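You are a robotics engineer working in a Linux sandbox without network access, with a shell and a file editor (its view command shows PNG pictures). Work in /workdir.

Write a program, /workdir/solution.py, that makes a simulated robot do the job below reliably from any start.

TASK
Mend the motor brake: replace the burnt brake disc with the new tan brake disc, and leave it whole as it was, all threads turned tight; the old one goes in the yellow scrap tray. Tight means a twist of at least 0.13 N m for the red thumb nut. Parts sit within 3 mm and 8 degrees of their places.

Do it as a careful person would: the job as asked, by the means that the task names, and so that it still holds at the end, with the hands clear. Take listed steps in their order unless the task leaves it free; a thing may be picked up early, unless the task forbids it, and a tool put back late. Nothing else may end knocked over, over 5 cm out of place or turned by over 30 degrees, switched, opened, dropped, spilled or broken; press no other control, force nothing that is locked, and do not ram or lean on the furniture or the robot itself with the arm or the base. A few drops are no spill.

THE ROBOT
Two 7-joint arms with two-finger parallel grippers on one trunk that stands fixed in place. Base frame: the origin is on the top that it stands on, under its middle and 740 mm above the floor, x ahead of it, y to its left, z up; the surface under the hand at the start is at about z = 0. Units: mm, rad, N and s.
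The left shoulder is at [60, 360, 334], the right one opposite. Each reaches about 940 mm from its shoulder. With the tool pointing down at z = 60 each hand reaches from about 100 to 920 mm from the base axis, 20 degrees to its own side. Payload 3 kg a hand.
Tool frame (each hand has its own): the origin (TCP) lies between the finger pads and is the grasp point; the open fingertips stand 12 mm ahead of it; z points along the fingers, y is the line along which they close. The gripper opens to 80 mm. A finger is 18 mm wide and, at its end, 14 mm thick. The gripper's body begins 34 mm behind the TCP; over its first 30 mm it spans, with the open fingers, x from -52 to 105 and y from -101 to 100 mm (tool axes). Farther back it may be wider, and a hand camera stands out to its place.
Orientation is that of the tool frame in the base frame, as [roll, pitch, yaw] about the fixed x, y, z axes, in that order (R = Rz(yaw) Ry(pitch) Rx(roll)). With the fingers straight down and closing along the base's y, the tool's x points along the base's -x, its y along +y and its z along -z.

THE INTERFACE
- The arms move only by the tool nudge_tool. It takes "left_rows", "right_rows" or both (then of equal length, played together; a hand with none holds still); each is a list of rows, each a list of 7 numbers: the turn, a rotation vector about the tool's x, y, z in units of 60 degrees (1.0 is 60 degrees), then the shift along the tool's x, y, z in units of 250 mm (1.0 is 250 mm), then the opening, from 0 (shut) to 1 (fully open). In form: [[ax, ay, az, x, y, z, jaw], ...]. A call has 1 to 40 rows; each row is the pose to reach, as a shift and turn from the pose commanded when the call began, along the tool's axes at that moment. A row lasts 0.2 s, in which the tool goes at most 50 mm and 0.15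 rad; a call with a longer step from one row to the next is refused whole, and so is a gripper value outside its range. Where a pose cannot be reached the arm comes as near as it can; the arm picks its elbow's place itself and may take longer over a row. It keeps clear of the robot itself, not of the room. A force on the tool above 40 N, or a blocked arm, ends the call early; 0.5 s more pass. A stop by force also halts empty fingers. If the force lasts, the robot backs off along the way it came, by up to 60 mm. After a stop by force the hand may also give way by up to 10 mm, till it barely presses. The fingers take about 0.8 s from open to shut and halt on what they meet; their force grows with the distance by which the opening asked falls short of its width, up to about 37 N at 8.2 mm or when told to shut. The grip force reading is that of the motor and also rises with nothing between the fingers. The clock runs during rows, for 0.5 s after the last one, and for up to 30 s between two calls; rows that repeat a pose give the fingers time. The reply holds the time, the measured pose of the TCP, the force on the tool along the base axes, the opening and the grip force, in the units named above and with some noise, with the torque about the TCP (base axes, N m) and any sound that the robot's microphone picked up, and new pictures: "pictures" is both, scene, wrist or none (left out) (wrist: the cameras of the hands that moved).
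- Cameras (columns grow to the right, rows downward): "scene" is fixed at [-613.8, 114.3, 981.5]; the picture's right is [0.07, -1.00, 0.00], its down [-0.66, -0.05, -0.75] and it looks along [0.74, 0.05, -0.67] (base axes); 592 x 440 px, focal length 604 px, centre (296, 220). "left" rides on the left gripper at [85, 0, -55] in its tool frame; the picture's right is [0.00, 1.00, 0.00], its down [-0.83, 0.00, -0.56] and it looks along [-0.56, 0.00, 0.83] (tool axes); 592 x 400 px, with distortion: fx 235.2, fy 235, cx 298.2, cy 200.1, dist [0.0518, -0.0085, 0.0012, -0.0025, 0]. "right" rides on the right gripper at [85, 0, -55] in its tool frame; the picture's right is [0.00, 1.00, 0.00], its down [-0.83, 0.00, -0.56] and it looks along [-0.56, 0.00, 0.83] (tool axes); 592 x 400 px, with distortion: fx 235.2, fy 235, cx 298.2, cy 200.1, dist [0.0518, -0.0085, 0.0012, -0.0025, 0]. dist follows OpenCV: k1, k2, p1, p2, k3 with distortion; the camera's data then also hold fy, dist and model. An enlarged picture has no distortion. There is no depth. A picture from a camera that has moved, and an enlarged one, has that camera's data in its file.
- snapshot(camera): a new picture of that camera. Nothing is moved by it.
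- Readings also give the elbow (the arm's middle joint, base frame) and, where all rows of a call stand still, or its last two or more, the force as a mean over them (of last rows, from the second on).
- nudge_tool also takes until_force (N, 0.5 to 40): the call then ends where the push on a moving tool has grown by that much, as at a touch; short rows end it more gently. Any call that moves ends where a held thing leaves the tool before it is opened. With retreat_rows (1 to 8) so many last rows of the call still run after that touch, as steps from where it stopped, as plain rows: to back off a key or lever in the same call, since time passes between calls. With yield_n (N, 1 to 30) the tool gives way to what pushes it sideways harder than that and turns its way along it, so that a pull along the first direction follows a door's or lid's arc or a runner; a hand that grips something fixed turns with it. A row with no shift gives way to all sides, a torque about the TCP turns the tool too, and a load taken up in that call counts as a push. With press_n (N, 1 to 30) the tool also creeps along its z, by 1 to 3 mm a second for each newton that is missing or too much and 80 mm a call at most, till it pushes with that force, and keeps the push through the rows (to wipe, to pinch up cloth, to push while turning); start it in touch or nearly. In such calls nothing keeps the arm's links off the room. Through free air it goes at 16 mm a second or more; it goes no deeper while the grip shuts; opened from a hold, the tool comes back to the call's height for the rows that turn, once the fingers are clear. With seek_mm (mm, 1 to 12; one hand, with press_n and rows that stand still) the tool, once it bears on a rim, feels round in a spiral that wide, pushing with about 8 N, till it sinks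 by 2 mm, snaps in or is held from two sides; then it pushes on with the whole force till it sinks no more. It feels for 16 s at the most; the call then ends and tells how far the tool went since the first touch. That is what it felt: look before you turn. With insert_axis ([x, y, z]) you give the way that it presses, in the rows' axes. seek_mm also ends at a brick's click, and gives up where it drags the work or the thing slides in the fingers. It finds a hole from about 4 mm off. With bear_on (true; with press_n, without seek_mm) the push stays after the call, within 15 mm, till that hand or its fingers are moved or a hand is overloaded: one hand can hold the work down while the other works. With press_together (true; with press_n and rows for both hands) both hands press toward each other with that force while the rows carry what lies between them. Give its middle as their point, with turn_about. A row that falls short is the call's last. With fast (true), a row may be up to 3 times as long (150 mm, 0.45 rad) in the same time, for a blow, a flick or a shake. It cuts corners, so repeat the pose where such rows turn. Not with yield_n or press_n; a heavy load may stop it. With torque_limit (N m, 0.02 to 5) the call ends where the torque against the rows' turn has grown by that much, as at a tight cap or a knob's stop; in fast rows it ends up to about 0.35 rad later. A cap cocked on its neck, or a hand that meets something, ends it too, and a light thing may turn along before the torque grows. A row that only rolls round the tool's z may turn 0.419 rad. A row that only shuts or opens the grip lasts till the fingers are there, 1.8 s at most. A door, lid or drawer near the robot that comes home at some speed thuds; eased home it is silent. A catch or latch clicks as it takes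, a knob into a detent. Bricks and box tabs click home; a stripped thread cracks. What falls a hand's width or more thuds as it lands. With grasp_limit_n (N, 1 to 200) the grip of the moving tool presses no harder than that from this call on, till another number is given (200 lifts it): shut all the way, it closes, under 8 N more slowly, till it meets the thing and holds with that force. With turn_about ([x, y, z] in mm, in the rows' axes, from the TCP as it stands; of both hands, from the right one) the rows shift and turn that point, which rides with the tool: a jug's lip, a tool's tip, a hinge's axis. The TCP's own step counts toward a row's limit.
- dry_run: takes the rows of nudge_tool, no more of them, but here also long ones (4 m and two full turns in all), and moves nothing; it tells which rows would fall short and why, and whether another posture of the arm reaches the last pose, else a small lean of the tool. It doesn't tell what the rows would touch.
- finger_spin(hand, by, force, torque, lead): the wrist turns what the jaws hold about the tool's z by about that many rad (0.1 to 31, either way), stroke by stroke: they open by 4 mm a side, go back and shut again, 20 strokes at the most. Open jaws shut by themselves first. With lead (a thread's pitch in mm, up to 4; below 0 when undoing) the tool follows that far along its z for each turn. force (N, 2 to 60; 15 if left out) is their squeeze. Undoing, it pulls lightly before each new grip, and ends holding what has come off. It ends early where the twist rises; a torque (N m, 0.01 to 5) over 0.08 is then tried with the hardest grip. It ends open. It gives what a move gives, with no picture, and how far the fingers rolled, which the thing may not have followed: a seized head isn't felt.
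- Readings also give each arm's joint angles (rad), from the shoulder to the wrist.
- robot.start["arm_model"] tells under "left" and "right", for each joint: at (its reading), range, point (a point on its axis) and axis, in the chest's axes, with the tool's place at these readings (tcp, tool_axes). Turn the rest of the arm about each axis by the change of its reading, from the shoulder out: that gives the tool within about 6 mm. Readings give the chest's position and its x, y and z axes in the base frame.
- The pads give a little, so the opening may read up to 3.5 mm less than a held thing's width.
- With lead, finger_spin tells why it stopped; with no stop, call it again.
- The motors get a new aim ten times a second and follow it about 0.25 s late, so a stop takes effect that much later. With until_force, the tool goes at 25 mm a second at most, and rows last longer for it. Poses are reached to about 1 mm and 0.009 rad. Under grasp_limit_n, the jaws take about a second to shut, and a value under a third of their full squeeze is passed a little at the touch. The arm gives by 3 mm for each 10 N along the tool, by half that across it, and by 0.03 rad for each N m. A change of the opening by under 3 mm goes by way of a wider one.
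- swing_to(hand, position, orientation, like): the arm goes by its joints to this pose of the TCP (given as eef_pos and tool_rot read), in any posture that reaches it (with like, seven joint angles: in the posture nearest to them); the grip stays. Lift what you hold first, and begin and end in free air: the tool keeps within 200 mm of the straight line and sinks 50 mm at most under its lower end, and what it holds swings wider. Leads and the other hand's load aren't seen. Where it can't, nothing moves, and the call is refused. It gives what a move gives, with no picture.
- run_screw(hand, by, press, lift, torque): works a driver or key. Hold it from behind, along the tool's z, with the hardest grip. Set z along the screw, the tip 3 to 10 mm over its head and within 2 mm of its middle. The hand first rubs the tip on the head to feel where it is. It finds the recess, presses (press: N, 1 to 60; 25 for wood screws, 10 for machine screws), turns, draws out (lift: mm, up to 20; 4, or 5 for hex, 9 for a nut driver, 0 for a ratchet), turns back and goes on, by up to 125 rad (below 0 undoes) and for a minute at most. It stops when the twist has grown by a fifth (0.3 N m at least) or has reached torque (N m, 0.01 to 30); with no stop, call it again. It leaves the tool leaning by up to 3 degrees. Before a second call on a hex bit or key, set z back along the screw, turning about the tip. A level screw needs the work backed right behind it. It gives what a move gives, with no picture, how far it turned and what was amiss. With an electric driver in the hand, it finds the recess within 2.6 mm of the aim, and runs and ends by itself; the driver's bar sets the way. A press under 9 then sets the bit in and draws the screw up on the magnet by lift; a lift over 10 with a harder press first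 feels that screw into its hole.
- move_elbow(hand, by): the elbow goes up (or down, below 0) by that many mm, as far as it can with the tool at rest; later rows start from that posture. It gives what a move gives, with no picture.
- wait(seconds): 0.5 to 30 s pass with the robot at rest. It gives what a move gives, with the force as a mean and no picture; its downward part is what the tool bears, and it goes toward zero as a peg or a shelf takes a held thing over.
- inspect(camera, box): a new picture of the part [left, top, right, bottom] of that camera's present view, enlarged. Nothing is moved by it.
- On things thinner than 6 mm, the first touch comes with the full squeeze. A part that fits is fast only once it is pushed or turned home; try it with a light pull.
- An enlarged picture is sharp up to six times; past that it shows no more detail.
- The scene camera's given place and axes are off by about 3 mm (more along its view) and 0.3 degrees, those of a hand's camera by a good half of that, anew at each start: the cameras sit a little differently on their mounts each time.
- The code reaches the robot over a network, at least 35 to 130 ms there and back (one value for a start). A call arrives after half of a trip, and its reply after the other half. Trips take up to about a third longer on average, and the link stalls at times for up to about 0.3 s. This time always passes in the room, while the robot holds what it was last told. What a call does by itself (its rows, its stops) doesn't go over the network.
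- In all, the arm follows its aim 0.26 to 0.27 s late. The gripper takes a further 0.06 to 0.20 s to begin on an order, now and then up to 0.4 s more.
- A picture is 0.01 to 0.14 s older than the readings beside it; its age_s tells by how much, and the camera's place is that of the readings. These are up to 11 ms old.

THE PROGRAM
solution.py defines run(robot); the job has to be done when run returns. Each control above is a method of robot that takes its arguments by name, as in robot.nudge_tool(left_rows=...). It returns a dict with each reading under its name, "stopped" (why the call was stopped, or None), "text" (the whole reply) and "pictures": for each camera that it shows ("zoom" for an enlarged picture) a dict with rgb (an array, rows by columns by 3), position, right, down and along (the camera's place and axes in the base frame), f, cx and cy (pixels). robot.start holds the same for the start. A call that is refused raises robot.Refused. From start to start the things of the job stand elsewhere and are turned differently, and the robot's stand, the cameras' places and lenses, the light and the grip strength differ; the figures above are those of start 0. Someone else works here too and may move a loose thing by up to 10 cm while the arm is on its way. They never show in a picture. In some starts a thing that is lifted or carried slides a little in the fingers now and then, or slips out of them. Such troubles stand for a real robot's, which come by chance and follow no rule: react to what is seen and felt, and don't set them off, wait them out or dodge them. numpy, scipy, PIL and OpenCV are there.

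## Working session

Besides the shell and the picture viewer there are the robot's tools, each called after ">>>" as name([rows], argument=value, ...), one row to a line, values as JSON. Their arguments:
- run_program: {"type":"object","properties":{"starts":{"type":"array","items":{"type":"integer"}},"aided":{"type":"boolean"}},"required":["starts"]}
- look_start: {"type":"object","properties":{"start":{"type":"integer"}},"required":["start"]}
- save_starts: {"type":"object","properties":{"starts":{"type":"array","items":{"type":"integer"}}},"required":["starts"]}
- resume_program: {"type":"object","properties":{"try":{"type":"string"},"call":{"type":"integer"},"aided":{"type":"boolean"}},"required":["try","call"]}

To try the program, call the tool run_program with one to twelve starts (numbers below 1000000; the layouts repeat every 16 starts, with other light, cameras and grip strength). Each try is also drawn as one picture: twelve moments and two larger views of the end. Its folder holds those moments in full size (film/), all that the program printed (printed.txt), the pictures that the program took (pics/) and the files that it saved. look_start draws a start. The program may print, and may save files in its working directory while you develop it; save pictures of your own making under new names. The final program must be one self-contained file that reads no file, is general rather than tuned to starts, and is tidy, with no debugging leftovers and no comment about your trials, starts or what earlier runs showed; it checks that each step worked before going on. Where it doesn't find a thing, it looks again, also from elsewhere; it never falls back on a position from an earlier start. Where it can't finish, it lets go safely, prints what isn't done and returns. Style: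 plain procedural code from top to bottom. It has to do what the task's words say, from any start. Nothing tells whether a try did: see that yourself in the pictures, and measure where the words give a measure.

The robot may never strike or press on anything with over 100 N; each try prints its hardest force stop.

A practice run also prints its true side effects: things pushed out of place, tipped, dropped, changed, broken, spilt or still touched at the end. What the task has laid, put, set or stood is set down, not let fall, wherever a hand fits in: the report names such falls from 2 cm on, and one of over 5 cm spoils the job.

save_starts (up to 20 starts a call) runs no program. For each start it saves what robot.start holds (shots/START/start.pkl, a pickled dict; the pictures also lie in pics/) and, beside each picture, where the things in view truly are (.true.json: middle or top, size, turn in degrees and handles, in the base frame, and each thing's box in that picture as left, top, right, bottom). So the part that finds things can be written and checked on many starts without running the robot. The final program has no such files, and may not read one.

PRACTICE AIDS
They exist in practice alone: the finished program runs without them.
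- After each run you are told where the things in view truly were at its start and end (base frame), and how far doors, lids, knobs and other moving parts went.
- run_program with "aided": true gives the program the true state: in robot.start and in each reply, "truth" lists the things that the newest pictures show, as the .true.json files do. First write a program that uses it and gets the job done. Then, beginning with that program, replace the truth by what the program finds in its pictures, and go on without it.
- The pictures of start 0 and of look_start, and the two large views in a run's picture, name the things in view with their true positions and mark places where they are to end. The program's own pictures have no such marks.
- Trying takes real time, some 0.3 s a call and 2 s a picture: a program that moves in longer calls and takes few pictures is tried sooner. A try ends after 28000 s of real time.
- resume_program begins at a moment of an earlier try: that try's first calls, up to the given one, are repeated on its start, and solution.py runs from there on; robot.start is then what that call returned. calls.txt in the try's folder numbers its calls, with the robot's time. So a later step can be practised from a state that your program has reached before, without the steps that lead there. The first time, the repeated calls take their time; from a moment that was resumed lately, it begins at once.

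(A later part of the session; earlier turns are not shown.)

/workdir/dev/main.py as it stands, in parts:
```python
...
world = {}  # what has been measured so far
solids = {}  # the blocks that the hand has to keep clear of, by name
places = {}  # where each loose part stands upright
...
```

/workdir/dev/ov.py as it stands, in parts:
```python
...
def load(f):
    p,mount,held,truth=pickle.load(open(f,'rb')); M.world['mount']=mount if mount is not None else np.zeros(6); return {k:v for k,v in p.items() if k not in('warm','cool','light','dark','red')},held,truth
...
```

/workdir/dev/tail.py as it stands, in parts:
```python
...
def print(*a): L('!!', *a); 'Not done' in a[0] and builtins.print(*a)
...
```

```bash
cd /workdir; awk '$1>=375 && $1<=445' runs/038_start81/log.txt | cut -c1-230 | head -60; echo; grep -c dry runs/038_start92/log.txt; grep dry runs/038_start92/log.txt | awk '{print int($1/100)*100}' | uniq -c | tr '\n' ' '; grep ===== runs/038_start92/log.txt | cut -c1-60
```

```text
 375 615.6 > r 5 {'press_n': 10, 'seek_mm': 4} stopped in row 5 it sank and bears again, or is held from tw [222.6, 116.9, 103.7] F [0.0, -1.3, -1.8] T -0.02 [] w 45.4
 375 621.8 feel_in [-0.22 0.61 -0.02 -0.01 0.01]
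 380 627.4 > r 21 {'until_force': 3} stopped in row 21 touch was asked; the commanded pose now li [221.4, 117.0, 103.4] F [0.2, 0.2, 0.2] T -0.06 [] w 56.5
 381 633.1 feel_height ('plate', (0.4))
 381 633.1 ===== 13 refit nut 1 real 532 wall 262
 385 638.1 approach (([286.62, -11.24, 14.5 , 1.78, 0. ]), 'q', ([ 1. , 0.2, -0. , 2.7, -0. , 0.3, -0.8]), '')
 386 638.1 fit_outline [286.25 -12.48 0. ] [ 0. 0. -76.2] 0.97
 388 642.8 !! refit nut 1: the fingers did not close on the nut 1
 394 650.0 approach (([265.64, 2.75, 170.56, 1.45, 0.4 ]), 'q', ([ 1. , 0.1, 0.1, 2.4, -0.2, 1.1, -0.2]), '')
 399 654.5 approach (([295.55, -80.78, 173.97, 2.5 , -0.2 ]), 'q', ([ 1.1, -0.2, -0.3, 2.8, 0.2, 0.6, -1.9]), '')
 407 662.5 elbow [-49.5, -342.4, 639.0] -> [13.7, -360.9, 654.8] tcp [ 0.1 0.1 -0.2]
 407 663.9 approach (([213.71, -48.15, 173.97, -0.12, -0.2 ]), 'q', ([ 0.8, -0.3, 0.4, 2.9, -0.1, 0.5, 1.4]), '')
 408 663.9 EXAM nut [259. -54. 7.] 25 3 -> (([259.1, -54. , 7. ]), 0) true [([259.0, -53.0, 7.0], 0)] 5s
 414 677.0 approach (([259.12, -53.98, 14.5 , 1.95, 0. ]), 'q', ([ 1.1, 0.1, -0.1, 2.8, 0. , 0.2, -1. ]), '')
 415 677.0 fit_outline [258.91 -54.11 0. ] [0. 0. 0.03] 0.98
 417 681.7 grasp ('nut 1', ([ 0.15, -0. , 13.6 ]), (0.0), 19.1, 40.7, [0.7, 0.3, 0.0])
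 419 684.2 approach (([257.23, 81.31, 110.82, 1.95, 0. ]), 'q', ([ 1.2, 0.1, -0. , 2.5, 0. , 0.5, -0.8]), ('HELD', 'nut 1', ([-0.6, 0.8, 0.3]), 1, 19.1))
 421 685.7 > r 10 {'until_force': 4} stopped in row 6 touch was asked; the commanded pose now lie [258.5, 81.4, 116.6] F [0.2, 0.4, -0.9] T 0.02 [-157.0] w 19.1
 422 705.0 feel_in [ 0.27 -0.01 -1.02 -0.01 0. ]
 427 710.6 > r 34 {'press_n': 4, 'torque_limit': 0.12} stopped in row 5 the force on the tool passed its limit at 4 [252.0, 82.6, 103.2] F [-0.5, -0.6, -0.2] T 0.04 [] w 32.1
 428 713.9 comes_off (False_, [11.4, 1.0, -2.9])

1462
     34 200     100 300      39 400      33 500     100 600     100 700     100 800     100 900     100 1000     100 1100      54 1200      69 1300     100 1400     100 1500     100 1600     100 1700     100 1800      33 1900  0 0.0 ===== 0 make room real 0 wall 1000000000
 2 4.0 ===== 1 look the bench over real 2 wall 295
 15 13.9 ===== 2 take off the cover real 25 wall 295
 33 44.1 ===== 3 measure the brake real 51 wall 272
 62 72.2 ===== 4 take off the code wheel real 76 wall 272
 75 92.5 ===== 5 take off nut 1 real 90 wall 272
 119 198.5 ===== 6 take off nut 2 real 167 wall 272
 164 310.6 ===== 7 take off nut 3 real 261 wall 272
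 210 422.9 ===== 8 take off the pressure plate real 345 wall
 224 444.2 ===== 9 measure the shaft's square real 361 wall 
 237 454.7 ===== 10 put the burnt disc in the tray real 369 
 264 486.8 ===== 11 fit the new disc real 402 wall 268
 488 607.4 ===== 12 refit the pressure plate real 624 wall 2
 510 647.0 ===== 13 refit nut 1 real 665 wall 267
 565 774.6 ===== 14 refit nut 2 real 776 wall 267
1329 1030.9 ===== 15 refit nut 3 real 1284 wall 267
2001 1252.2 ===== 16 tighten nut 1 real 1734 wall 267
2022 1282.2 ===== 17 tighten nut 2 real 1777 wall 267
2044 1318.8 ===== 18 tighten nut 3 real 1832 wall 267
2067 1349.2 ===== 19 refit the code wheel real 1869 wall 267
2091 1385.5 ===== 20 refit the cover real 1905 wall 254
2116 1442.7 ===== end real 1966 wall 159
```

```bash
cd /workdir; awk '$1>=427 && $1<=470' runs/038_start81/log.txt | cut -c1-200 | head -20; echo; awk '$1>=264' runs/038_start92/log.txt | cut -c1-200 | awk '{k=$3; if(k=="dry"){n++; last=$0} else {if(n) print "   ..." n " dry, last: " last; n=0; print}}' | grep -v -E "turn_against|comes_off| > r " | head -70
```

```text
 427 710.6 > r 34 {'press_n': 4, 'torque_limit': 0.12} stopped in row 5 the force on the tool passed its limit at 4 [252.0, 82.6, 103.2] F [-0.5, -0.6, -0.2] T 0.04 [] w 32.1
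 428 713.9 comes_off (False_, [11.4, 1.0, -2.9])
 463 814.5 > r 34 {'torque_limit': 0.1} stopped in row 3 the torque grew by the amount asked; the co [256.5, 82.3, 106.4] F [0.9, -2.1, 1.9] T 0.01 [147.0] w 18.6
 467 818.7 > r 19 {'until_force': 3} stopped in row 17 touch was asked; the commanded pose now li [256.0, 80.9, 117.2] F [-0.2, 0.2, 0.5] T 0.02 [147.0] w 5.7
 468 823.5 feel_height ('nut 1', (0.2))
 468 823.5 ===== 14 refit nut 2 real 701 wall 262

 264 486.8 EXAM burnt [131. -73. 14.] 25 3 -> (([130.7, -72.4, 13.9]), 2) true [([131.0, -72.0, 14.0], 0)] 7s
 264 486.8 ===== 11 fit the new disc real 402 wall 268
   ...173 dry, last:  438 491.4 dry row 7 (row 7: the arm would meet the robot's body; short by 29.0 mm and 0.052 rad; another 
 445 534.4 elbow [168.4, -152.3, 561.1] -> [167.6, -154.1, 562.0] tcp [ 0.1 -0.1 -0.1]
 445 535.3 approach (([ 4.27, 173.23, 21.52, 3.85, -0.06]), 'q', ([ 0.8, 0.6, 0.8, 2.2, -0.7, 0.6, -1.8]), '')
 446 535.3 fit_outline [ 3.74 172.27 0. ] [0. 0. 0.] 1.0
 446 535.3 square_turn -16.077736
 448 540.3 grasp ('disc', ([ 0.71, -0. , 20.99]), (-0.06), 25.5, 40.1, [0.4, 0.3, 0.1])
 451 547.3 elbow [180.0, -196.7, 588.5] -> [144.0, -196.6, 605.6] tcp [ 0.1 0.4 -0.1]
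 464 565.9 elbow [51.0, -102.0, 532.5] -> [102.4, -119.4, 551.7] tcp [ 0.2 -0.1 0.4]
 466 569.7 approach (([456.51, 314.14, 21. , -0.28, -0.06]), 'q', ([-1.7, -1.3, 2.5, 1. , 0.7, 1.1, 1.1]), ('HELD', 'disc', ([0.1, 0.5, 0. ]), 0, 25.5))
 468 573.7 lower (True_, (-0.1003892361463734))
 473 578.7 approach (([458.09, 314.25, 21. , -0.36, 0. ]), 'q', ([-1.7, -1.2, 2.4, 1. , 0.7, 1.2, 1.2]), '')
 474 578.7 fit_outline [457.98 314.23 0. ] [ 0. 0. 107.4] 1.0
 474 578.7 square_turn 17.92509
 476 583.5 grasp ('disc', ([-0.11, 0. , 20.8 ]), (0.0), 25.6, 40.1, [-0.5, -0.4, -0.1])
 479 586.3 elbow [49.3, -106.2, 538.0] -> [99.9, -132.6, 564.9] tcp [-0.4 0.4 -0.5]
 480 589.6 approach (([222.24, 116.45, 98.85, 0.12, 0. ]), 'q', ([-1.1, -0.2, 2.3, 2.4, 0.3, 0.6, 0.9]), ('HELD', 'disc', ([-0.2, -0.2, 0.5]), 0, 25.6))
 482 596.7 feel_in [ 0.36 0.25 0.25 0.01 -0. ]
 488 607.4 feel_height ('disc', (0.6))
 488 607.4 ===== 12 refit the pressure plate real 624 wall 267
 493 613.1 elbow [87.1, -70.9, 483.0] -> [112.9, -81.0, 498.7] tcp [-0.1 0. 0.1]
 493 614.2 approach (([366.49, 250.82, 19. , -0.12, 0. ]), 'q', ([-1.6, -0.8, 2.7, 1.6, 0.5, 0.8, 1. ]), '')
 494 614.2 fit_outline [366.12 250.57 0. ] [ 0.  0. -88.09] 1.0
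 496 619.3 grasp ('plate', ([-0.59, 0. , 18.3 ]), (0.01), 45.4, 39.6, [-0.4, -0.7, 0.1])
 499 621.1 elbow [71.5, -95.1, 524.2] -> [136.6, -126.7, 547.3] tcp [ 0.2 0.3 -0.2]
 501 625.3 approach (([221.88, 116.11, 104.7 , 0.63, 0. ]), 'q', ([-1.2, -0.2, 2.4, 2.4, 0.3, 0.6, 0.4]), ('HELD', 'plate', ([ 8.1, -9.1, 0.4]), 0, 45.4))
 504 635.7 feel_in [ 1.12 0.09 -0.5 0. -0. ]
 510 647.0 feel_height ('plate', (0.2))
 510 647.0 ===== 13 refit nut 1 real 665 wall 267
 516 653.8 elbow [37.9, -85.2, 509.8] -> [74.5, -96.3, 528.2] tcp [-0.5 -0.5 0.3]
 516 654.9 approach (([259.41, 251.65, 14.5 , 2.04, 0. ]), 'q', ([-1.5, -0.7, 2.7, 1.8, 0.4, 0.7, -1. ]), '')
 517 654.9 fit_outline [258.8 251.51 0. ] [ 0.  0. -66.18] 0.97
 519 659.8 grasp ('nut 1', ([-0.41, 0. , 14.6 ]), (-0.0), 18.9, 40.0, [-0.2, -0.5, -0.6])
 522 663.7 approach (([257.15, 81.4 , 111.83, 2.04, 0. ]), 'q', ([-1. , -0.3, 2.2, 2.4, 0.4, 0.6, -1.2]), ('HELD', 'nut 1', ([ 0.8, -0.5, 0.5]), 0, 18.9))
 524 667.5 feel_in [ 0.35 0.5 -0.23 -0. -0. ]
 565 774.6 feel_height ('nut 1', (0.3))
 565 774.6 ===== 14 refit nut 2 real 776 wall 267
   ...685 dry, last: 1251 775.6 dry row 17 (row 17: the arm would meet the other arm; short by 6.0 mm and 0.052 rad; another po
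1255 875.9 elbow [4.7, -201.0, 617.0] -> [69.3, -224.2, 630.5] tcp [ 0.3 0.5 -0.2]
1259 882.1 elbow [15.0, -125.7, 556.0] -> [59.4, -139.4, 573.8] tcp [0.2 0.5 0.8]
1260 885.1 approach (([275.98, 312.29, 16.3 , 0.91, -0.24]), 'q', ([-1.4, -0.8, 2.6, 1.7, 0.6, 0.5, 0. ]), '')
1261 885.1 fit_outline [276.09 313.02 0. ] [ 0.  0. -10.71] 1.0
1263 890.3 grasp ('nut 2', ([ 1.34, -0. , 15.73]), (-0.24), 18.8, 39.7, [-0.2, 0.7, 0.1])
   ...2 dry, last: 1265 890.3 dry row 36, 37, 38, 39 (row 36: the arm would meet the other arm; short by 10.0 mm and 0.0 rad;
1268 893.7 elbow [34.0, -81.5, 502.0] -> [72.5, -87.2, 515.1] tcp [ 0.1 0. -0.2]
1273 902.4 approach (([261.17, 243.07, 15.6 , 3.6 , -0.24]), 'q', ([-1.5, -0.8, 2.6, 1.7, 0.7, 1. , -2.8]), ('HELD', 'nut 2', ([-1.2, -0.4, 0.6]), 0, 18.7))
1275 906.2 lower (True_, (-0.09900468186184064))
1281 911.6 elbow [12.2, -85.5, 509.0] -> [73.3, -99.5, 530.5] tcp [ 0. 0. -0.8]
1281 913.0 approach (([258.65, 241.53, 14.5 , 3.78, 0. ]), 'q', ([-1.5, -0.7, 2.7, 1.9, 0.4, 0.7, -2.8]), '')
1282 913.0 fit_outline [257.69 240.65 0. ] [ 0.  0. 143.68] 1.0
1284 917.6 grasp ('nut 2', ([-0.76, 0. , 14.6 ]), (-0.0), 18.7, 39.9, [-0.1, -0.8, 0.4])
1287 919.3 elbow [22.1, -105.3, 539.0] -> [61.2, -118.8, 556.0] tcp [ 0.4 0.1 -0.1]
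1289 922.1 elbow [23.6, -127.5, 563.7] -> [68.8, -142.5, 576.8] tcp [0.6 0.5 0.1]
1291 926.5 approach (([235.34, 163.06, 111.82, 1.91, 0. ]), 'q', ([-1.1, -0.4, 2.3, 2.2, 0.5, 0.7, -1. ]), ('HELD', 'nut 2', ([ 0.2, -0.8, -0.1]), 0, 18.7))
1293 930.2 feel_in [ 0.06 0.74 -0.02 0. 0. ]
1329 1030.9 feel_height ('nut 2', (0.3))
1329 1030.9 ===== 15 refit nut 3 real 1284 wall 267
   ...600 dry, last: 1930 1031.9 dry row 23, 24, 25, 26, 27, 28, 29 (row 23: the arm would meet the other arm; short by 24.0 mm 
1932 1105.9 approach (([329.62, 349.26, 15.92, 1.29, -0.18]), 'q', ([-1.6, -0.9, 2.8, 1.4, 0.5, 0.7, -0.3]), '')
1933 1105.9 fit_outline [330.11 349.23 0. ] [ 0. 0. -69.1] 0.98
1935 1110.5 grasp ('nut 3', ([ 2.47, -0. , 15.31]), (-0.18), 18.9, 39.7, [0.9, 0.3, 0.4])
   ...2 dry, last: 1937 1110.5 dry row 2, 3, 4, 5, 6 (row 2: the arm would meet the other arm; short by 9.0 mm and 0.0 rad; an
1940 1115.0 elbow [22.7, -67.5, 470.9] -> [77.3, -80.8, 498.8] tcp [ 0.4 -0.2 -0.4]
1942 1117.7 elbow [29.2, -82.6, 500.1] -> [73.5, -90.0, 519.8] tcp [0.5 0.2 0.4]
1942 1118.9 approach (([258.78, 259.83, 15.5 , 0.64, -0.18]), 'q', ([-1.5, -0.7, 2.8, 1.9, 0.3, 0.4, 0.5]), ('HELD', 'nut 3', ([ 0.2, -0.2, -2. ]), 0, 18.9))
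1944 1122.4 lower (True_, (1.9994966467851967))
1950 1127.8 elbow [30.0, -99.1, 528.5] -> [77.6, -107.0, 541.9] tcp [0. 0. 0.]
1956 1136.4 elbow [37.1, -82.4, 509.3] -> [76.9, -93.3, 522.9] tcp [-0.4 0.6 0.4]
1956 1137.6 approach (([258.02, 260.27, 14.5 , 3.88, 0. ]), 'q', ([-1.5, -0.7, 2.8, 1.8, 0.4, 0.7, -2.8]), '')
```

```bash
cd /workdir; f(){ awk -v a=$2 -v b=$3 '$1>=a && $1<=b' runs/038_start$1/log.txt | cut -c1-210 | awk '{k=$3; if(k=="dry"){n++; last=$0} else {if(n) print "   ..." n " dry, last: " last; n=0; print}}' | grep -v -E "turn_against|comes_off"; echo; }; f 81 268 335; f 94 260 560; f 65 330 375 | head -20
```

```text
   ...5 dry, last:  272 485.4 dry row 15, 16 (row 15: the arm would meet the robot's body; short by 20.0 mm and 0.0 rad; anot
 279 500.4 approach (([110.8 , 226.75, 23.12, 1.74, -0.3 ]), 'q', ([ 1.6, 0.5, -0. , 2.2, 0.5, 0.2, -0.7]), '')
 280 500.4 fit_outline [112.14 228.79 0. ] [0. 0. 0.] 1.0
 280 500.4 square_turn 25.399673
 281 501.6 !! fit the new disc: the hand met something over the disc
   ...1 dry, last:  284 504.9 dry row 12, 13, 14, 15, 16, 17, 18, 19, 20, 21, 22, 23, 24, 25, 26, 27, 28, 29 (row 12: the arm
 292 516.8 approach (([ 72.88, 187.98, 182.05, 3.95, 0.4 ]), 'q', ([ 1.3, 0.2, 0.3, 2.4, -0.8, 0.4, -1.7]), '')
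   ...1 dry, last:  294 516.8 dry row 9, 10, 11, 12, 13, 14, 15, 16, 17, 18, 19, 20, 21, 22, 23 (row 9: the arm would meet th
 300 524.6 approach (([161.34, 216.63, 183.89, 2.9 , -0.2 ]), 'q', ([ 1.1, 0.3, 0.3, 2.1, 0.2, 0.8, -1.7]), '')
 306 530.7 approach (([ 83.88, 186.71, 183.89, 0.98, -0.2 ]), 'q', ([ 1.5, 0.2, 0. , 2.3, -0.2, 0.5, 0.7]), '')
 307 530.7 EXAM disc [112. 229. 10.] 25 3 -> (([112.3, 228.8, 10.1]), 1) true [([112.0, 230.0, 10.0], 0)] 5s
 307 530.7 square_turn 25.741177
   ...18 dry, last:  326 535.2 dry row 27, 28, 29 (row 27: the arm would meet the robot's body; short by 20.0 mm and 0.0 rad; 
 329 543.2 approach (([112.73, 227.1 , 23.12, 1.74, -0.3 ]), 'q', ([ 1.2, 0.5, 0.2, 2.3, -0.2, 0.1, -0.1]), '')
 330 543.2 fit_outline [112.19 228.97 0. ] [ 0. 0. 25.6] 0.99
 330 543.2 square_turn 25.752048
 332 548.3 grasp ('disc', ([ 4.86, -0. , 25.21]), (-0.31), 25.0, 41.2, [1.3, 0.5, 0.7])

 260 492.3 approach (([121.94, -20.84, 185.95, 1.8 , 0.4 ]), 'q', ([ 0.8, -0.2, 0.7, 2.6, -0. , 1.1, -0.4]), '')
 265 497.3 approach (([184.77, -69.1 , 187.79, 3.28, -0.2 ]), 'q', ([ 1.2, -0.4, -0.1, 2.9, 0.2, 0.8, -2.3]), '')
 268 498.3 approach (([184.77, -69.1 , 187.79, 3.28, -0.2 ]), 'q', ([ 1.2, -0.4, -0.1, 2.9, 0.2, 0.8, -2.3]), '')
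 269 498.3 EXAM burnt [135. -76. 13.] 25 3 -> (([136.2, -76.1, 14. ]), 1) true [([135.0, -76.0, 14.0], 0)] 7s
 269 498.3 ===== 11 fit the new disc real 408 wall 211
   ...130 dry, last:  400 502.5 dry row 20, 21, 22 (row 20: the arm would meet the robot's body; short by 54.0 mm and 0.0 rad; 
 403 532.5 elbow [176.0, -208.0, 599.2] -> [172.3, -204.4, 596.6] tcp [ 0.3 -0.3 0. ]
 405 534.6 elbow [178.5, -164.2, 567.0] -> [178.5, -164.2, 567.0] tcp [0.1 0. 0.1]
 405 535.5 approach (([ 20.81, 162.67, 21.52, 3.65, -0.06]), 'q', ([ 0.8, 0.6, 0.8, 2.3, -0.7, 0.6, -1.6]), '')
 406 535.5 fit_outline [ 20.25 165.22 0. ] [0. 0. 0.] 1.0
 406 535.5 square_turn -10.380659
 407 538.7 !! fit the new disc: the hand met something over the disc
   ...38 dry, last:  447 542.3 dry row 21, 22, 23 (row 21: the arm would meet the robot's body; short by 10.0 mm and 0.0 rad; 
 450 548.9 elbow [243.1, -259.0, 583.4] -> [243.1, -259.0, 583.4] tcp [0.1 0.1 0.1]
 452 551.5 elbow [252.8, -277.2, 582.8] -> [100.6, -281.3, 646.6] tcp [-0.6 0. 0.4]
 452 553.0 approach (([ 11.07, 109.34, 182.05, 4.55, 0.4 ]), 'q', ([-0.1, 0.1, 1.7, 2.6, -1. , 0.2, -2.1]), '')
   ...1 dry, last:  454 553.0 dry row 4 (row 4: the arm would meet the robot's body; short by 2.0 mm and 0.07 rad; another po
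 462 566.1 approach (([ 68.08, 148.45, 183.89, 2.8 , -0.2 ]), 'q', ([-0.9, -0.1, 2.4, 2.4, 0.5, 0.7, -1.6]), '')
   ...42 dry, last:  505 566.1 dry row 26, 27, 28, 29, 30, 31 (row 26: the arm would meet the robot's body; short by 24.0 mm a
 507 572.2 approach (([ 59.46, 133.1 , 183.89, 2.46, -0.2 ]), 'q', ([-0.8, -0.1, 2.4, 2.5, 0.4, 0.5, -1.3]), '')
 508 572.2 EXAM disc [ 20. 165. 10.] 25 3 -> (([ 20. , 165.1, 9.7]), 0) true [([19.0, 165.0, 10.0], 0)] 3s
 508 572.2 square_turn -9.985368

 335 556.1 approach (([113.67, 229.39, 23.4 , 1.65, -0.36]), 'q', ([ 1.8, 0.5, -0.2, 2.2, 0.9, 0.1, -0.9]), '')
 336 556.1 fit_outline [112.23 230.89 0. ] [0. 0. 0.] 0.93
 336 556.1 square_turn 25.30902
 338 561.0 grasp ('disc', ([ 4.25, 0. , 23.18]), (-0.36), 25.1, 42.9, [-0.1, -0.3, 0.0])
 341 565.5 approach (([341.23, 319. , 23.19, 1.87, -0.36]), 'q', ([ 1.4, 0.9, -0.2, 1.6, 0.8, 0.6, -1.3]), ('HELD', 'disc', ([ 0.5, -1. , 0.2]), 0, 25.1))
 343 567.3 > r 15 {'until_force': 3} stopped in row 8 touch was asked; the commanded pose now lie [339.5, 319.9, 23.1] F [-1.3, 0.1, 0.5] T -0.01 [] w 25.1
 343 569.5 lower (True_, (-0.09161944041271042))
 348 575.5 approach (([338.27, 323.88, 21. , 1.88, 0. ]), 'q', ([ 1.5, 0.9, -0.4, 1.3, 0.4, 0.9, -0.9]), '')
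 349 575.5 fit_outline [338.82 323.71 0. ] [ 0. 0. 38.09] 1.0
 349 575.5 square_turn 37.639072
 351 580.5 grasp ('disc', ([ 0.26, 0. , 20.5 ]), (0.0), 25.3, 42.6, [-0.5, -0.7, 0.5])
 354 585.4 approach (([222.59, 117.69, 98.59, 2.01, 0. ]), 'q', ([ 1.2, 0.2, 0. , 2.4, 0. , 0.6, -0.8]), ('HELD', 'disc', ([ 1. , -0.9, 0.2]), 1, 25.3))
 356 586.4 > r 29 {'until_force': 4} stopped in row 19 touch was asked; the commanded pose now li [220.9, 118.2, 117.0] F [1.1, 0.3, -0.3] T -0.01 [] w 25.3
 357 590.9 > r 5 {'press_n': 10, 'seek_mm': 4} stopped in row 5 it sank and bears again, or is held from tw [221.6, 118.2, 98.2] F [-0.3, 0.2, -0.4] T 0.01 [] w 25.3
 357 594.0 feel_in [-0.99 0.51 -0.39 -0.01 0. ]
 362 599.2 > r 25 {'until_force': 3} stopped in row 20 touch was asked; the commanded pose now li [221.4, 117.7, 98.2] F [-0.6, -0.1, -0.6] T -0.01 [] w 38.4
 363 604.7 feel_height ('disc', (0.2))
 363 604.7 ===== 12 refit the pressure plate real 507 wall 230
 367 610.3 approach (([412.48, 133.07, 19. , 1.99, 0. ]), 'q', ([ 1. , 0.6, -0.1, 2. , 0. , 0.6, -1.1]), '')
 368 610.3 fit_outline [413.43 133.94 0. ] [ 0.  0. -46.52] 1.0
```

```bash
cd /workdir; cat > /tmp/l.py <<'EOF'
import pickle,glob,sys,re
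for f in sorted(glob.glob('runs/038_start83/pic_*.pkl')):
    p,m,h,T=pickle.load(open(f,'rb'))
    x=[t for t in T if 'leaflet' in t['name']]
    if x: print(f[-8:-4], x[0]['centre'], end='; ')
EOF
python3 /tmp/l.py; echo; grep -E "approach|=====" runs/038_start83/log.txt | awk '$1>=200' | cut -c1-130 | head -70
```

```text
0000 [523.0, 116.0, 133.0]; 0007 [523.0, 116.0, 133.0]; 0010 [523.0, 116.0, 133.0]; 0013 [523.0, 116.0, 133.0]; 0020 [523.0, 116.0, 133.0]; 0035 [523.0, 116.0, 133.0]; 0040 [523.0, 116.0, 133.0]; 0046 [523.0, 116.0, 133.0]; 0051 [523.0, 116.0, 133.0]; 0056 [523.0, 116.0, 133.0]; 0233 [523.0, 116.0, 133.0]; 0237 [523.0, 116.0, 133.0]; 0241 [523.0, 116.0, 133.0]; 0251 [523.0, 116.0, 133.0]; 0260 [523.0, 116.0, 133.0]; 0265 [523.0, 116.0, 133.0]; 0268 [523.0, 116.0, 133.0]; 0326 [523.0, 116.0, 133.0]; 0333 [523.0, 116.0, 133.0]; 0339 [523.0, 116.0, 133.0]; 0401 [523.0, 116.0, 133.0]; 0424 [523.0, 116.0, 133.0]; 0448 [531.0, 122.0, 133.0]; 0500 [531.0, 122.0, 133.0]; 0551 [531.0, 122.0, 133.0]; 0675 [531.0, 122.0, 133.0]; 0694 [531.0, 122.0, 133.0]; 
 205 436.4 approach (([ 331.23, -117.65, 13.6 , 0.99, 0. ]), 'q', ([-1.7, -0.3, 2.6, 2.8, 0.7, 0.2, -0.8]), ('HELD', 'nut 3', ([-0
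 209 442.4 ===== 8 take off the pressure plate real 375 wall 184
 215 452.3 approach (([222.09, 117.26, 105. , 1.06, 0. ]), 'q', ([ 0.5, 0.2, 0.7, 2.4, -0.2, 0.6, 0.3]), '')
 221 465.8 approach (([ 420.86, -181.31, 19.2 , 1.15, 0. ]), 'q', ([ 0.3, 0.3, 0.1, 2.7, -0.2, 0.2, -0.6]), ('HELD', 'plate', ([ 9
 225 471.9 ===== 9 measure the shaft's square real 395 wall 184
 232 481.5 approach (([165. , 148.32, 178. , 2.64, 0. ]), 'q', ([ 0.8, 0.2, 0.6, 2.3, -0.1, 0.7, -1.2]), '')
 236 484.6 approach (([204.6 , 179.86, 178. , 1.84, 0. ]), 'q', ([ 0.9, 0.3, 0.4, 2.2, -0.2, 0.7, -0.4]), '')
 240 487.6 approach (([254.81, 173.42, 178. , 1.04, 0. ]), 'q', ([ 0.9, 0.3, 0.3, 2.1, -0.1, 0.7, 0.3]), '')
 241 487.6 ===== 10 put the burnt disc in the tray real 407 wall 184
 244 491.7 approach (([222.79, 118.5 , 100.8 , 1.06, 0.24]), 'q', ([ 0.9, 0.3, 0.3, 2.2, -0.1, 0.9, 0.2]), '')
 250 501.2 approach (([128.39, -74.14, 27. , 1.87, 0.24]), 'q', ([ 1. , -0.3, 0.4, 2.9, 0. , 0.8, -0.5]), ('HELD', 'burnt disc', (
 259 513.8 approach (([115.1 , -20.08, 186.14, 1.82, 0.4 ]), 'q', ([ 0.9, -0.2, 0.5, 2.6, -0.1, 1.1, -0.3]), '')
 264 518.8 approach (([178.9 , -67.05, 187.98, 3.3 , -0.2 ]), 'q', ([ 1.3, -0.4, -0.2, 2.9, 0.2, 0.8, -2.3]), '')
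 267 519.7 approach (([178.9 , -67.05, 187.98, 3.3 , -0.2 ]), 'q', ([ 1.3, -0.4, -0.2, 2.9, 0.1, 0.8, -2.3]), '')
 268 519.7 ===== 11 fit the new disc real 443 wall 184
 309 543.8 approach (([167.27, 205.18, 21.99, 1.9 , 0.12]), 'q', ([ 1.2, 0.5, 0.2, 2. , -0.2, 0.7, -0.3]), '')
 325 558.1 approach (([222.09, 219.57, 182.05, 0.27, 0.4 ]), 'q', ([1.1, 0.5, 0.1, 1.8, 0.3, 1.1, 0.8]), '')
 332 566.5 approach (([218.19, 204.88, 183.89, 3.15, -0.2 ]), 'q', ([ 0.7, 0.4, 0.6, 2. , -0. , 0.8, -1.9]), '')
 338 573.0 approach (([135.21, 165.43, 183.89, 0.88, -0.2 ]), 'q', ([ 1.2, 0.1, 0.2, 2.4, -0.3, 0.5, 0.8]), '')
 345 586.0 approach (([166.14, 205.55, 21.99, 1.9 , 0.12]), 'q', ([ 1.2, 0.5, 0.2, 2. , -0.2, 0.7, -0.3]), '')
 390 628.1 approach (([ 87.55, 152.72, 22.4 , 2.13, 0.12]), 'q', ([ 1.5, 0.4, 0. , 2.3, -0.2, 0.5, -0.5]), ('HELD', 'disc', ([ 0.5
 400 641.5 approach (([ 88. , 152.96, 21. , 0.38, 0. ]), 'q', ([ 1.7, 0.4, -0.2, 2.3, 0.1, 0.4, 1. ]), '')
 407 650.7 approach (([221.74, 117.39, 99.51, -0.37, 0. ]), 'q', ([ 1.6, 0.2, -0.4, 2.4, 0.1, 0.6, 1.5]), ('HELD', 'disc', ([-0. ,
 416 673.1 ===== 12 refit the pressure plate real 632 wall 184
 423 682.9 approach (([ 421.32, -181.15, 19. , 1.15, 0. ]), 'q', ([ 1.5, 0.3, -0.9, 2.7, 0.7, 0.4, -1.2]), '')
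 433 700.6 approach (([222.05, 117.18, 104.6 , 1.05, 0. ]), 'q', ([ 2.1, 0.3, -0.9, 2.4, 0.3, 0.6, -0. ]), ('HELD', 'plate', ([ 8.
 442 718.6 ===== 13 refit nut 1 real 669 wall 184
 447 725.0 approach (([286.12, 241.88, 14.5 , 0.33, 0. ]), 'q', ([ 1.5, 0.7, -0.3, 1.8, 0.3, 0.7, 0.7]), '')
 455 735.7 approach (([256.48, 83.37, 111.9 , 1.75, 0. ]), 'q', ([ 1.2, 0.1, -0.1, 2.4, 0. , 0.6, -0.6]), ('HELD', 'nut 1', ([-0.2
 493 841.3 ===== 14 refit nut 2 real 773 wall 184
 499 849.6 approach (([276.91, 305.26, 14.5 , 0.47, 0. ]), 'q', ([ 1.1, 0.8, 0.2, 1.6, -0.2, 0.8, 0.9]), '')
 504 857.3 approach (([234.79, 164.44, 112.45, 0.71, 0. ]), 'q', ([ 1. , 0.3, 0.3, 2.2, -0.1, 0.6, 0.6]), ('HELD', 'nut 2', ([0.3,
 543 963.7 ===== 15 refit nut 3 real 874 wall 184
 550 972.6 approach (([ 331.39, -117.8 , 14.5 , 0.99, 0. ]), 'q', ([ 0.3, 0.1, 0.3, 2.8, -0.2, 0.2, -0.1]), '')
 560 986.7 approach (([175.21, 104.54, 111.52, 2.8 , 0. ]), 'q', ([ 0.9, 0.2, 0.4, 2.5, -0.1, 0.5, -1.4]), ('HELD', 'nut 3', ([ 0.
 598 1091.6 ===== 16 tighten nut 1 real 967 wall 184
 602 1095.4 approach (([256.64, 82.5 , 105.7 , 3.18, 0. ]), 'q', ([ 0.4, 0.2, 0.7, 2.4, -0.3, 0.5, -1.8]), '')
 619 1122.5 ===== 17 tighten nut 2 real 995 wall 184
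 623 1126.5 approach (([234.92, 164.55, 105.8 , 2.14, 0. ]), 'q', ([ 0.7, 0.4, 0.6, 2.2, -0.3, 0.6, -0.7]), '')
 640 1157.0 ===== 18 tighten nut 3 real 1029 wall 184
 646 1164.3 approach (([174.73, 104.72, 106. , 4.23, 0. ]), 'q', ([ 0.2, 0.3, 1.1, 2.4, -0.5, 0.6, -2.6]), '')
 663 1188.7 ===== 19 refit the code wheel real 1059 wall 184
 674 1204.6 approach (([268.62, -28.12, 15.5 , 1.09, 0. ]), 'q', ([ 0.4, 0.2, 0.6, 2.7, -0.4, 0.3, 0.2]), '')
 680 1213.9 approach (([221.99, 117.17, 123.75, 0.72, 0. ]), 'q', ([ 0.4, 0.3, 0.9, 2.4, -0.4, 0.6, 0.8]), ('HELD', 'wheel', ([-0.
 689 1228.9 ===== 20 refit the cover real 1090 wall 184
 693 1234.3 approach (([421.82, 286.55, 72. , 0.79, 0. ]), 'q', ([ 0.7, 0.9, 0.6, 1.3, -0.5, 1.1, 0.5]), '')
 699 1244.4 approach (([222.9 , 118.09, 144.43, 0.8 , 0. ]), 'q', ([ 0.3, 0.1, 0.9, 2.4, -0.1, 0.7, 0.5]), ('HELD', 'cover', ([0.1
 709 1260.8 ===== end real 1113 wall 184
```

```bash
cd /workdir; cat > /tmp/l.py <<'EOF'
import pickle,glob,sys,re,numpy as np
np.set_printoptions(precision=1,suppress=True)
for d in sorted(glob.glob('runs/038_start*')):
    n,(world,solids,places,seats,held)=pickle.load(open(d+'/state_2.pkl','rb'))
    p,m,h,T=pickle.load(open(d+'/pic_0000.pkl','rb'))
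    x=[t for t in T if 'leaflet' in t['name']][0]
    at,r,hh,ax,half,sl=solids['leaflet'][0]
    yaw=np.radians(x['yaw']+180); A=np.array([[np.cos(yaw),-np.sin(yaw)],[np.sin(yaw),np.cos(yaw)]])
    print(d[-2:], x['centre'],x['yaw'],x.get('size'),'est',at,round(np.degrees(np.arctan2(ax[1,0],ax[0,0]))-180),'err in leaflet frame',(at-x['centre'][:2])@A)
EOF
python3 /tmp/l.py; python3 dev/ov.py 2 runs/038_start83/pic_0448.pkl runs/038_start83/pic_0013.pkl
```

```text
65 [653.0, 84.0, 133.0] -142.0 [420.0, 193.0, 265.0] est [658.9  87.3] -230 err in leaflet frame [ 6.7 -1. ]
66 [589.0, 151.0, 133.0] -128.0 [420.0, 193.0, 265.0] est [591.2 155. ] -218 err in leaflet frame [4.6 0.7]
67 [523.0, 116.0, 133.0] -139.0 [420.0, 193.0, 265.0] est [529.6 115.5] -228 err in leaflet frame [ 4.7 -4.7]
69 [516.0, 367.0, 133.0] -78.0 [420.0, 193.0, 265.0] est [512.5 372.5] -168 err in leaflet frame [6.1 2.3]
76 [524.0, 154.0, 133.0] -133.0 [420.0, 193.0, 265.0] est [525.4 153.3] -222 err in leaflet frame [ 0.5 -1.5]
78 [526.0, 49.0, 133.0] -120.0 [420.0, 193.0, 265.0] est [530.1  45.7] -210 err in leaflet frame [-0.8 -5.2]
79 [621.0, 229.0, 133.0] -145.0 [420.0, 193.0, 265.0] est [625. 230.] -234 err in leaflet frame [ 3.9 -1.5]
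81 [653.0, 84.0, 133.0] -142.0 [420.0, 193.0, 265.0] est [658.9  87.3] -230 err in leaflet frame [ 6.7 -1. ]
83 [523.0, 116.0, 133.0] -139.0 [420.0, 193.0, 265.0] est [529.6 115.5] -228 err in leaflet frame [ 4.7 -4.7]
92 [524.0, 154.0, 133.0] -133.0 [420.0, 193.0, 265.0] est [529.6 153.6] -222 err in leaflet frame [ 3.5 -4.4]
94 [526.0, 49.0, 133.0] -120.0 [420.0, 193.0, 265.0] est [530.1  45.7] -210 err in leaflet frame [-0.8 -5.2]
99 [523.0, 116.0, 133.0] -139.0 [420.0, 193.0, 265.0] est [529.  111.5] -230 err in leaflet frame [ 1.6 -7.4]
```

View /workdir/runs/038_start83/film.png

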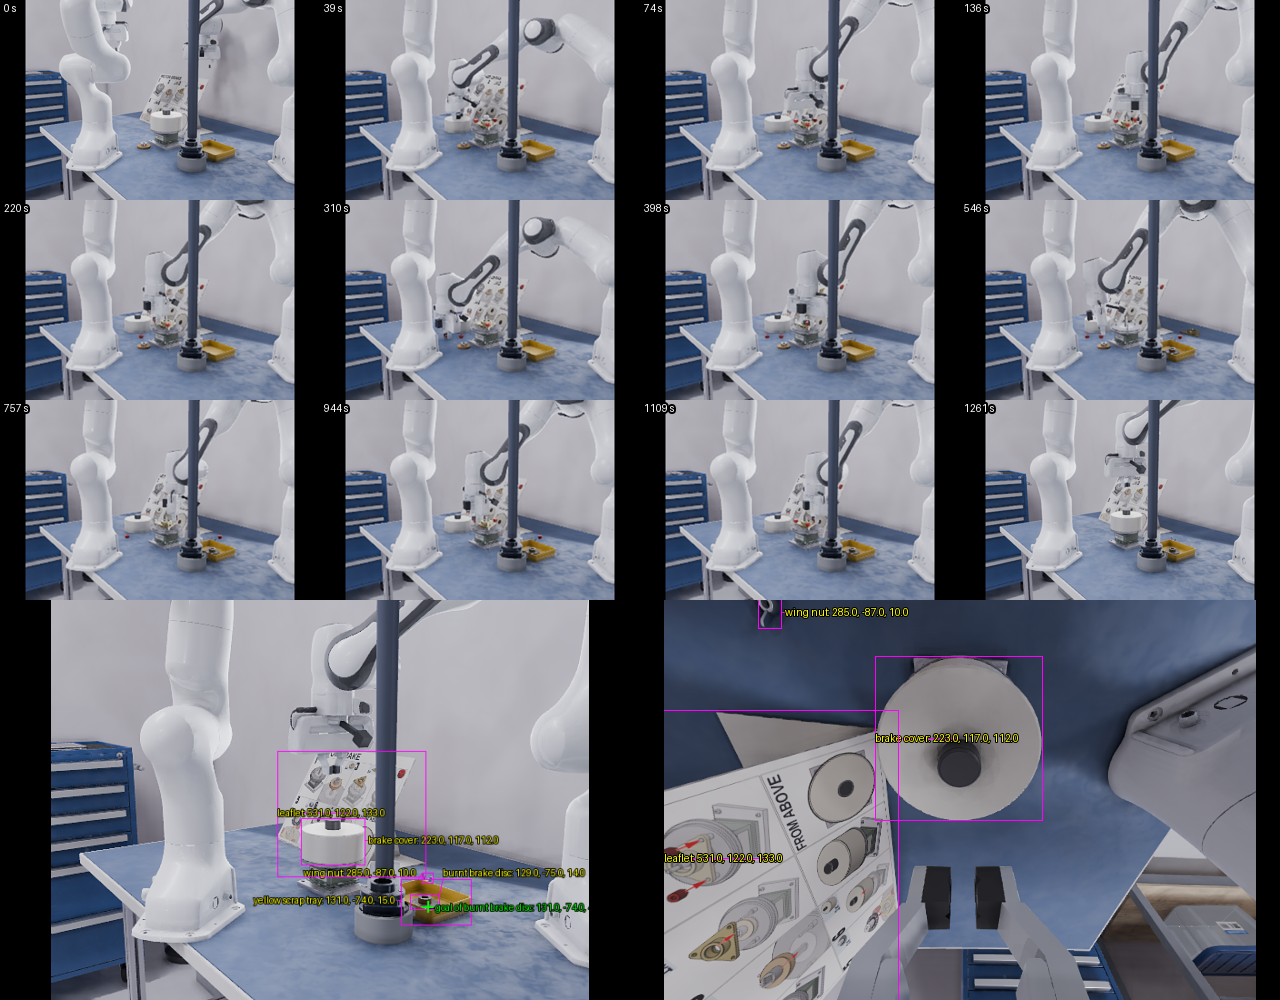

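```bash
cd /workdir; awk '$1>=416 && $1<=434' runs/038_start83/log.txt | cut -c1-200; cat > /tmp/l.py <<'EOF'
import pickle,glob,sys,re,numpy as np,cv2
np.set_printoptions(precision=1,suppress=True)
ims=[]
for d in sorted(glob.glob('runs/038_start*'))[:8]:
    n,(world,solids,places,seats,held)=pickle.load(open(d+'/state_9.pkl','rb'))
    top=(world['edge']>0).astype(np.uint8)
    im=np.dstack([top*80+(world['room']>0)*120]*3).astype(np.uint8)
    for k,p in places.items(): cv2.circle(im,(int((p[1]+550)/3),int((p[0]+200)/3)),{'cover':22,'plate':19}.get(k,5),(0,0,255),1)
    cv2.line(im,(int((-550+550)/3),int((294+200)/3)),(int((56+550)/3),int((900+200)/3)),(0,255,0),1)
    c=cv2.approxPolyDP(cv2.convexHull(cv2.findNonZero(top)),4,True)[:,0]
    print(d[-2:], (c[:,::-1]*3-[200,550]).tolist())
    ims.append(im[::-1,::-1].copy())
cv2.imwrite('pics/m.png',np.vstack([np.hstack(ims[:4]),np.hstack(ims[4:])]))
EOF
python3 /tmp/l.py
```

```text
 416 673.1 feel_height ('disc', (0.5))
 416 673.1 ===== 12 refit the pressure plate real 632 wall 184
 423 682.9 approach (([ 421.32, -181.15, 19. , 1.15, 0. ]), 'q', ([ 1.5, 0.3, -0.9, 2.7, 0.7, 0.4, -1.2]), '')
 424 682.9 fit_outline [ 420.79 -179.95 0. ] [ 0.  0. -39.48] 1.0
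 426 688.0 grasp ('plate', ([-0.08, 0. , 18.6 ]), (-0.0), 45.2, 40.4, [1.2, 0.5, -0.7])
 429 691.7 elbow [-40.0, -210.3, 604.6] -> [-29.7, -256.3, 631.7] tcp [ 0.2 -0.2 -0.4]
 431 695.5 elbow [-147.8, -186.8, 518.4] -> [-124.5, -228.4, 570.5] tcp [ 0.5 -0.5 0. ]
 433 699.0 elbow [-98.9, -176.1, 550.2] -> [43.2, -219.0, 627.6] tcp [ 0.1 -0.2 -0.8]
 433 700.6 approach (([222.05, 117.18, 104.6 , 1.05, 0. ]), 'q', ([ 2.1, 0.3, -0.9, 2.4, 0.3, 0.6, -0. ]), ('HELD', 'plate', ([ 8.8, -9.1, -0.4]), 0, 45.2))
65 [[508, 698], [898, 305], [898, 275], [622, -190], [262, -550], [130, -550], [-200, -226], [-200, 197], [298, 698]]
66 [[652, 698], [898, 452], [898, 89], [256, -550], [160, -550], [-200, -190], [-200, 209], [286, 698]]
67 [[505, 698], [898, 299], [898, 89], [259, -550], [118, -550], [-200, -241], [-200, 203], [286, 689]]
69 [[469, 698], [718, 392], [721, -520], [97, -526], [-143, -283], [-185, -25], [-137, 467], [190, 698]]
76 [[508, 698], [898, 308], [898, 83], [277, -538], [121, -550], [-200, -232], [-200, 209], [277, 689]]
78 [[511, 698], [898, 311], [874, 62], [259, -550], [124, -550], [-200, -235], [-200, 197], [283, 680], [328, 698]]
79 [[511, 698], [799, 407], [898, 227], [898, 95], [256, -550], [115, -550], [-200, -247], [-200, 215], [280, 695]]
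81 [[508, 698], [895, 302], [658, -154], [262, -550], [136, -550], [-200, -226], [-200, 203], [292, 698]]
```

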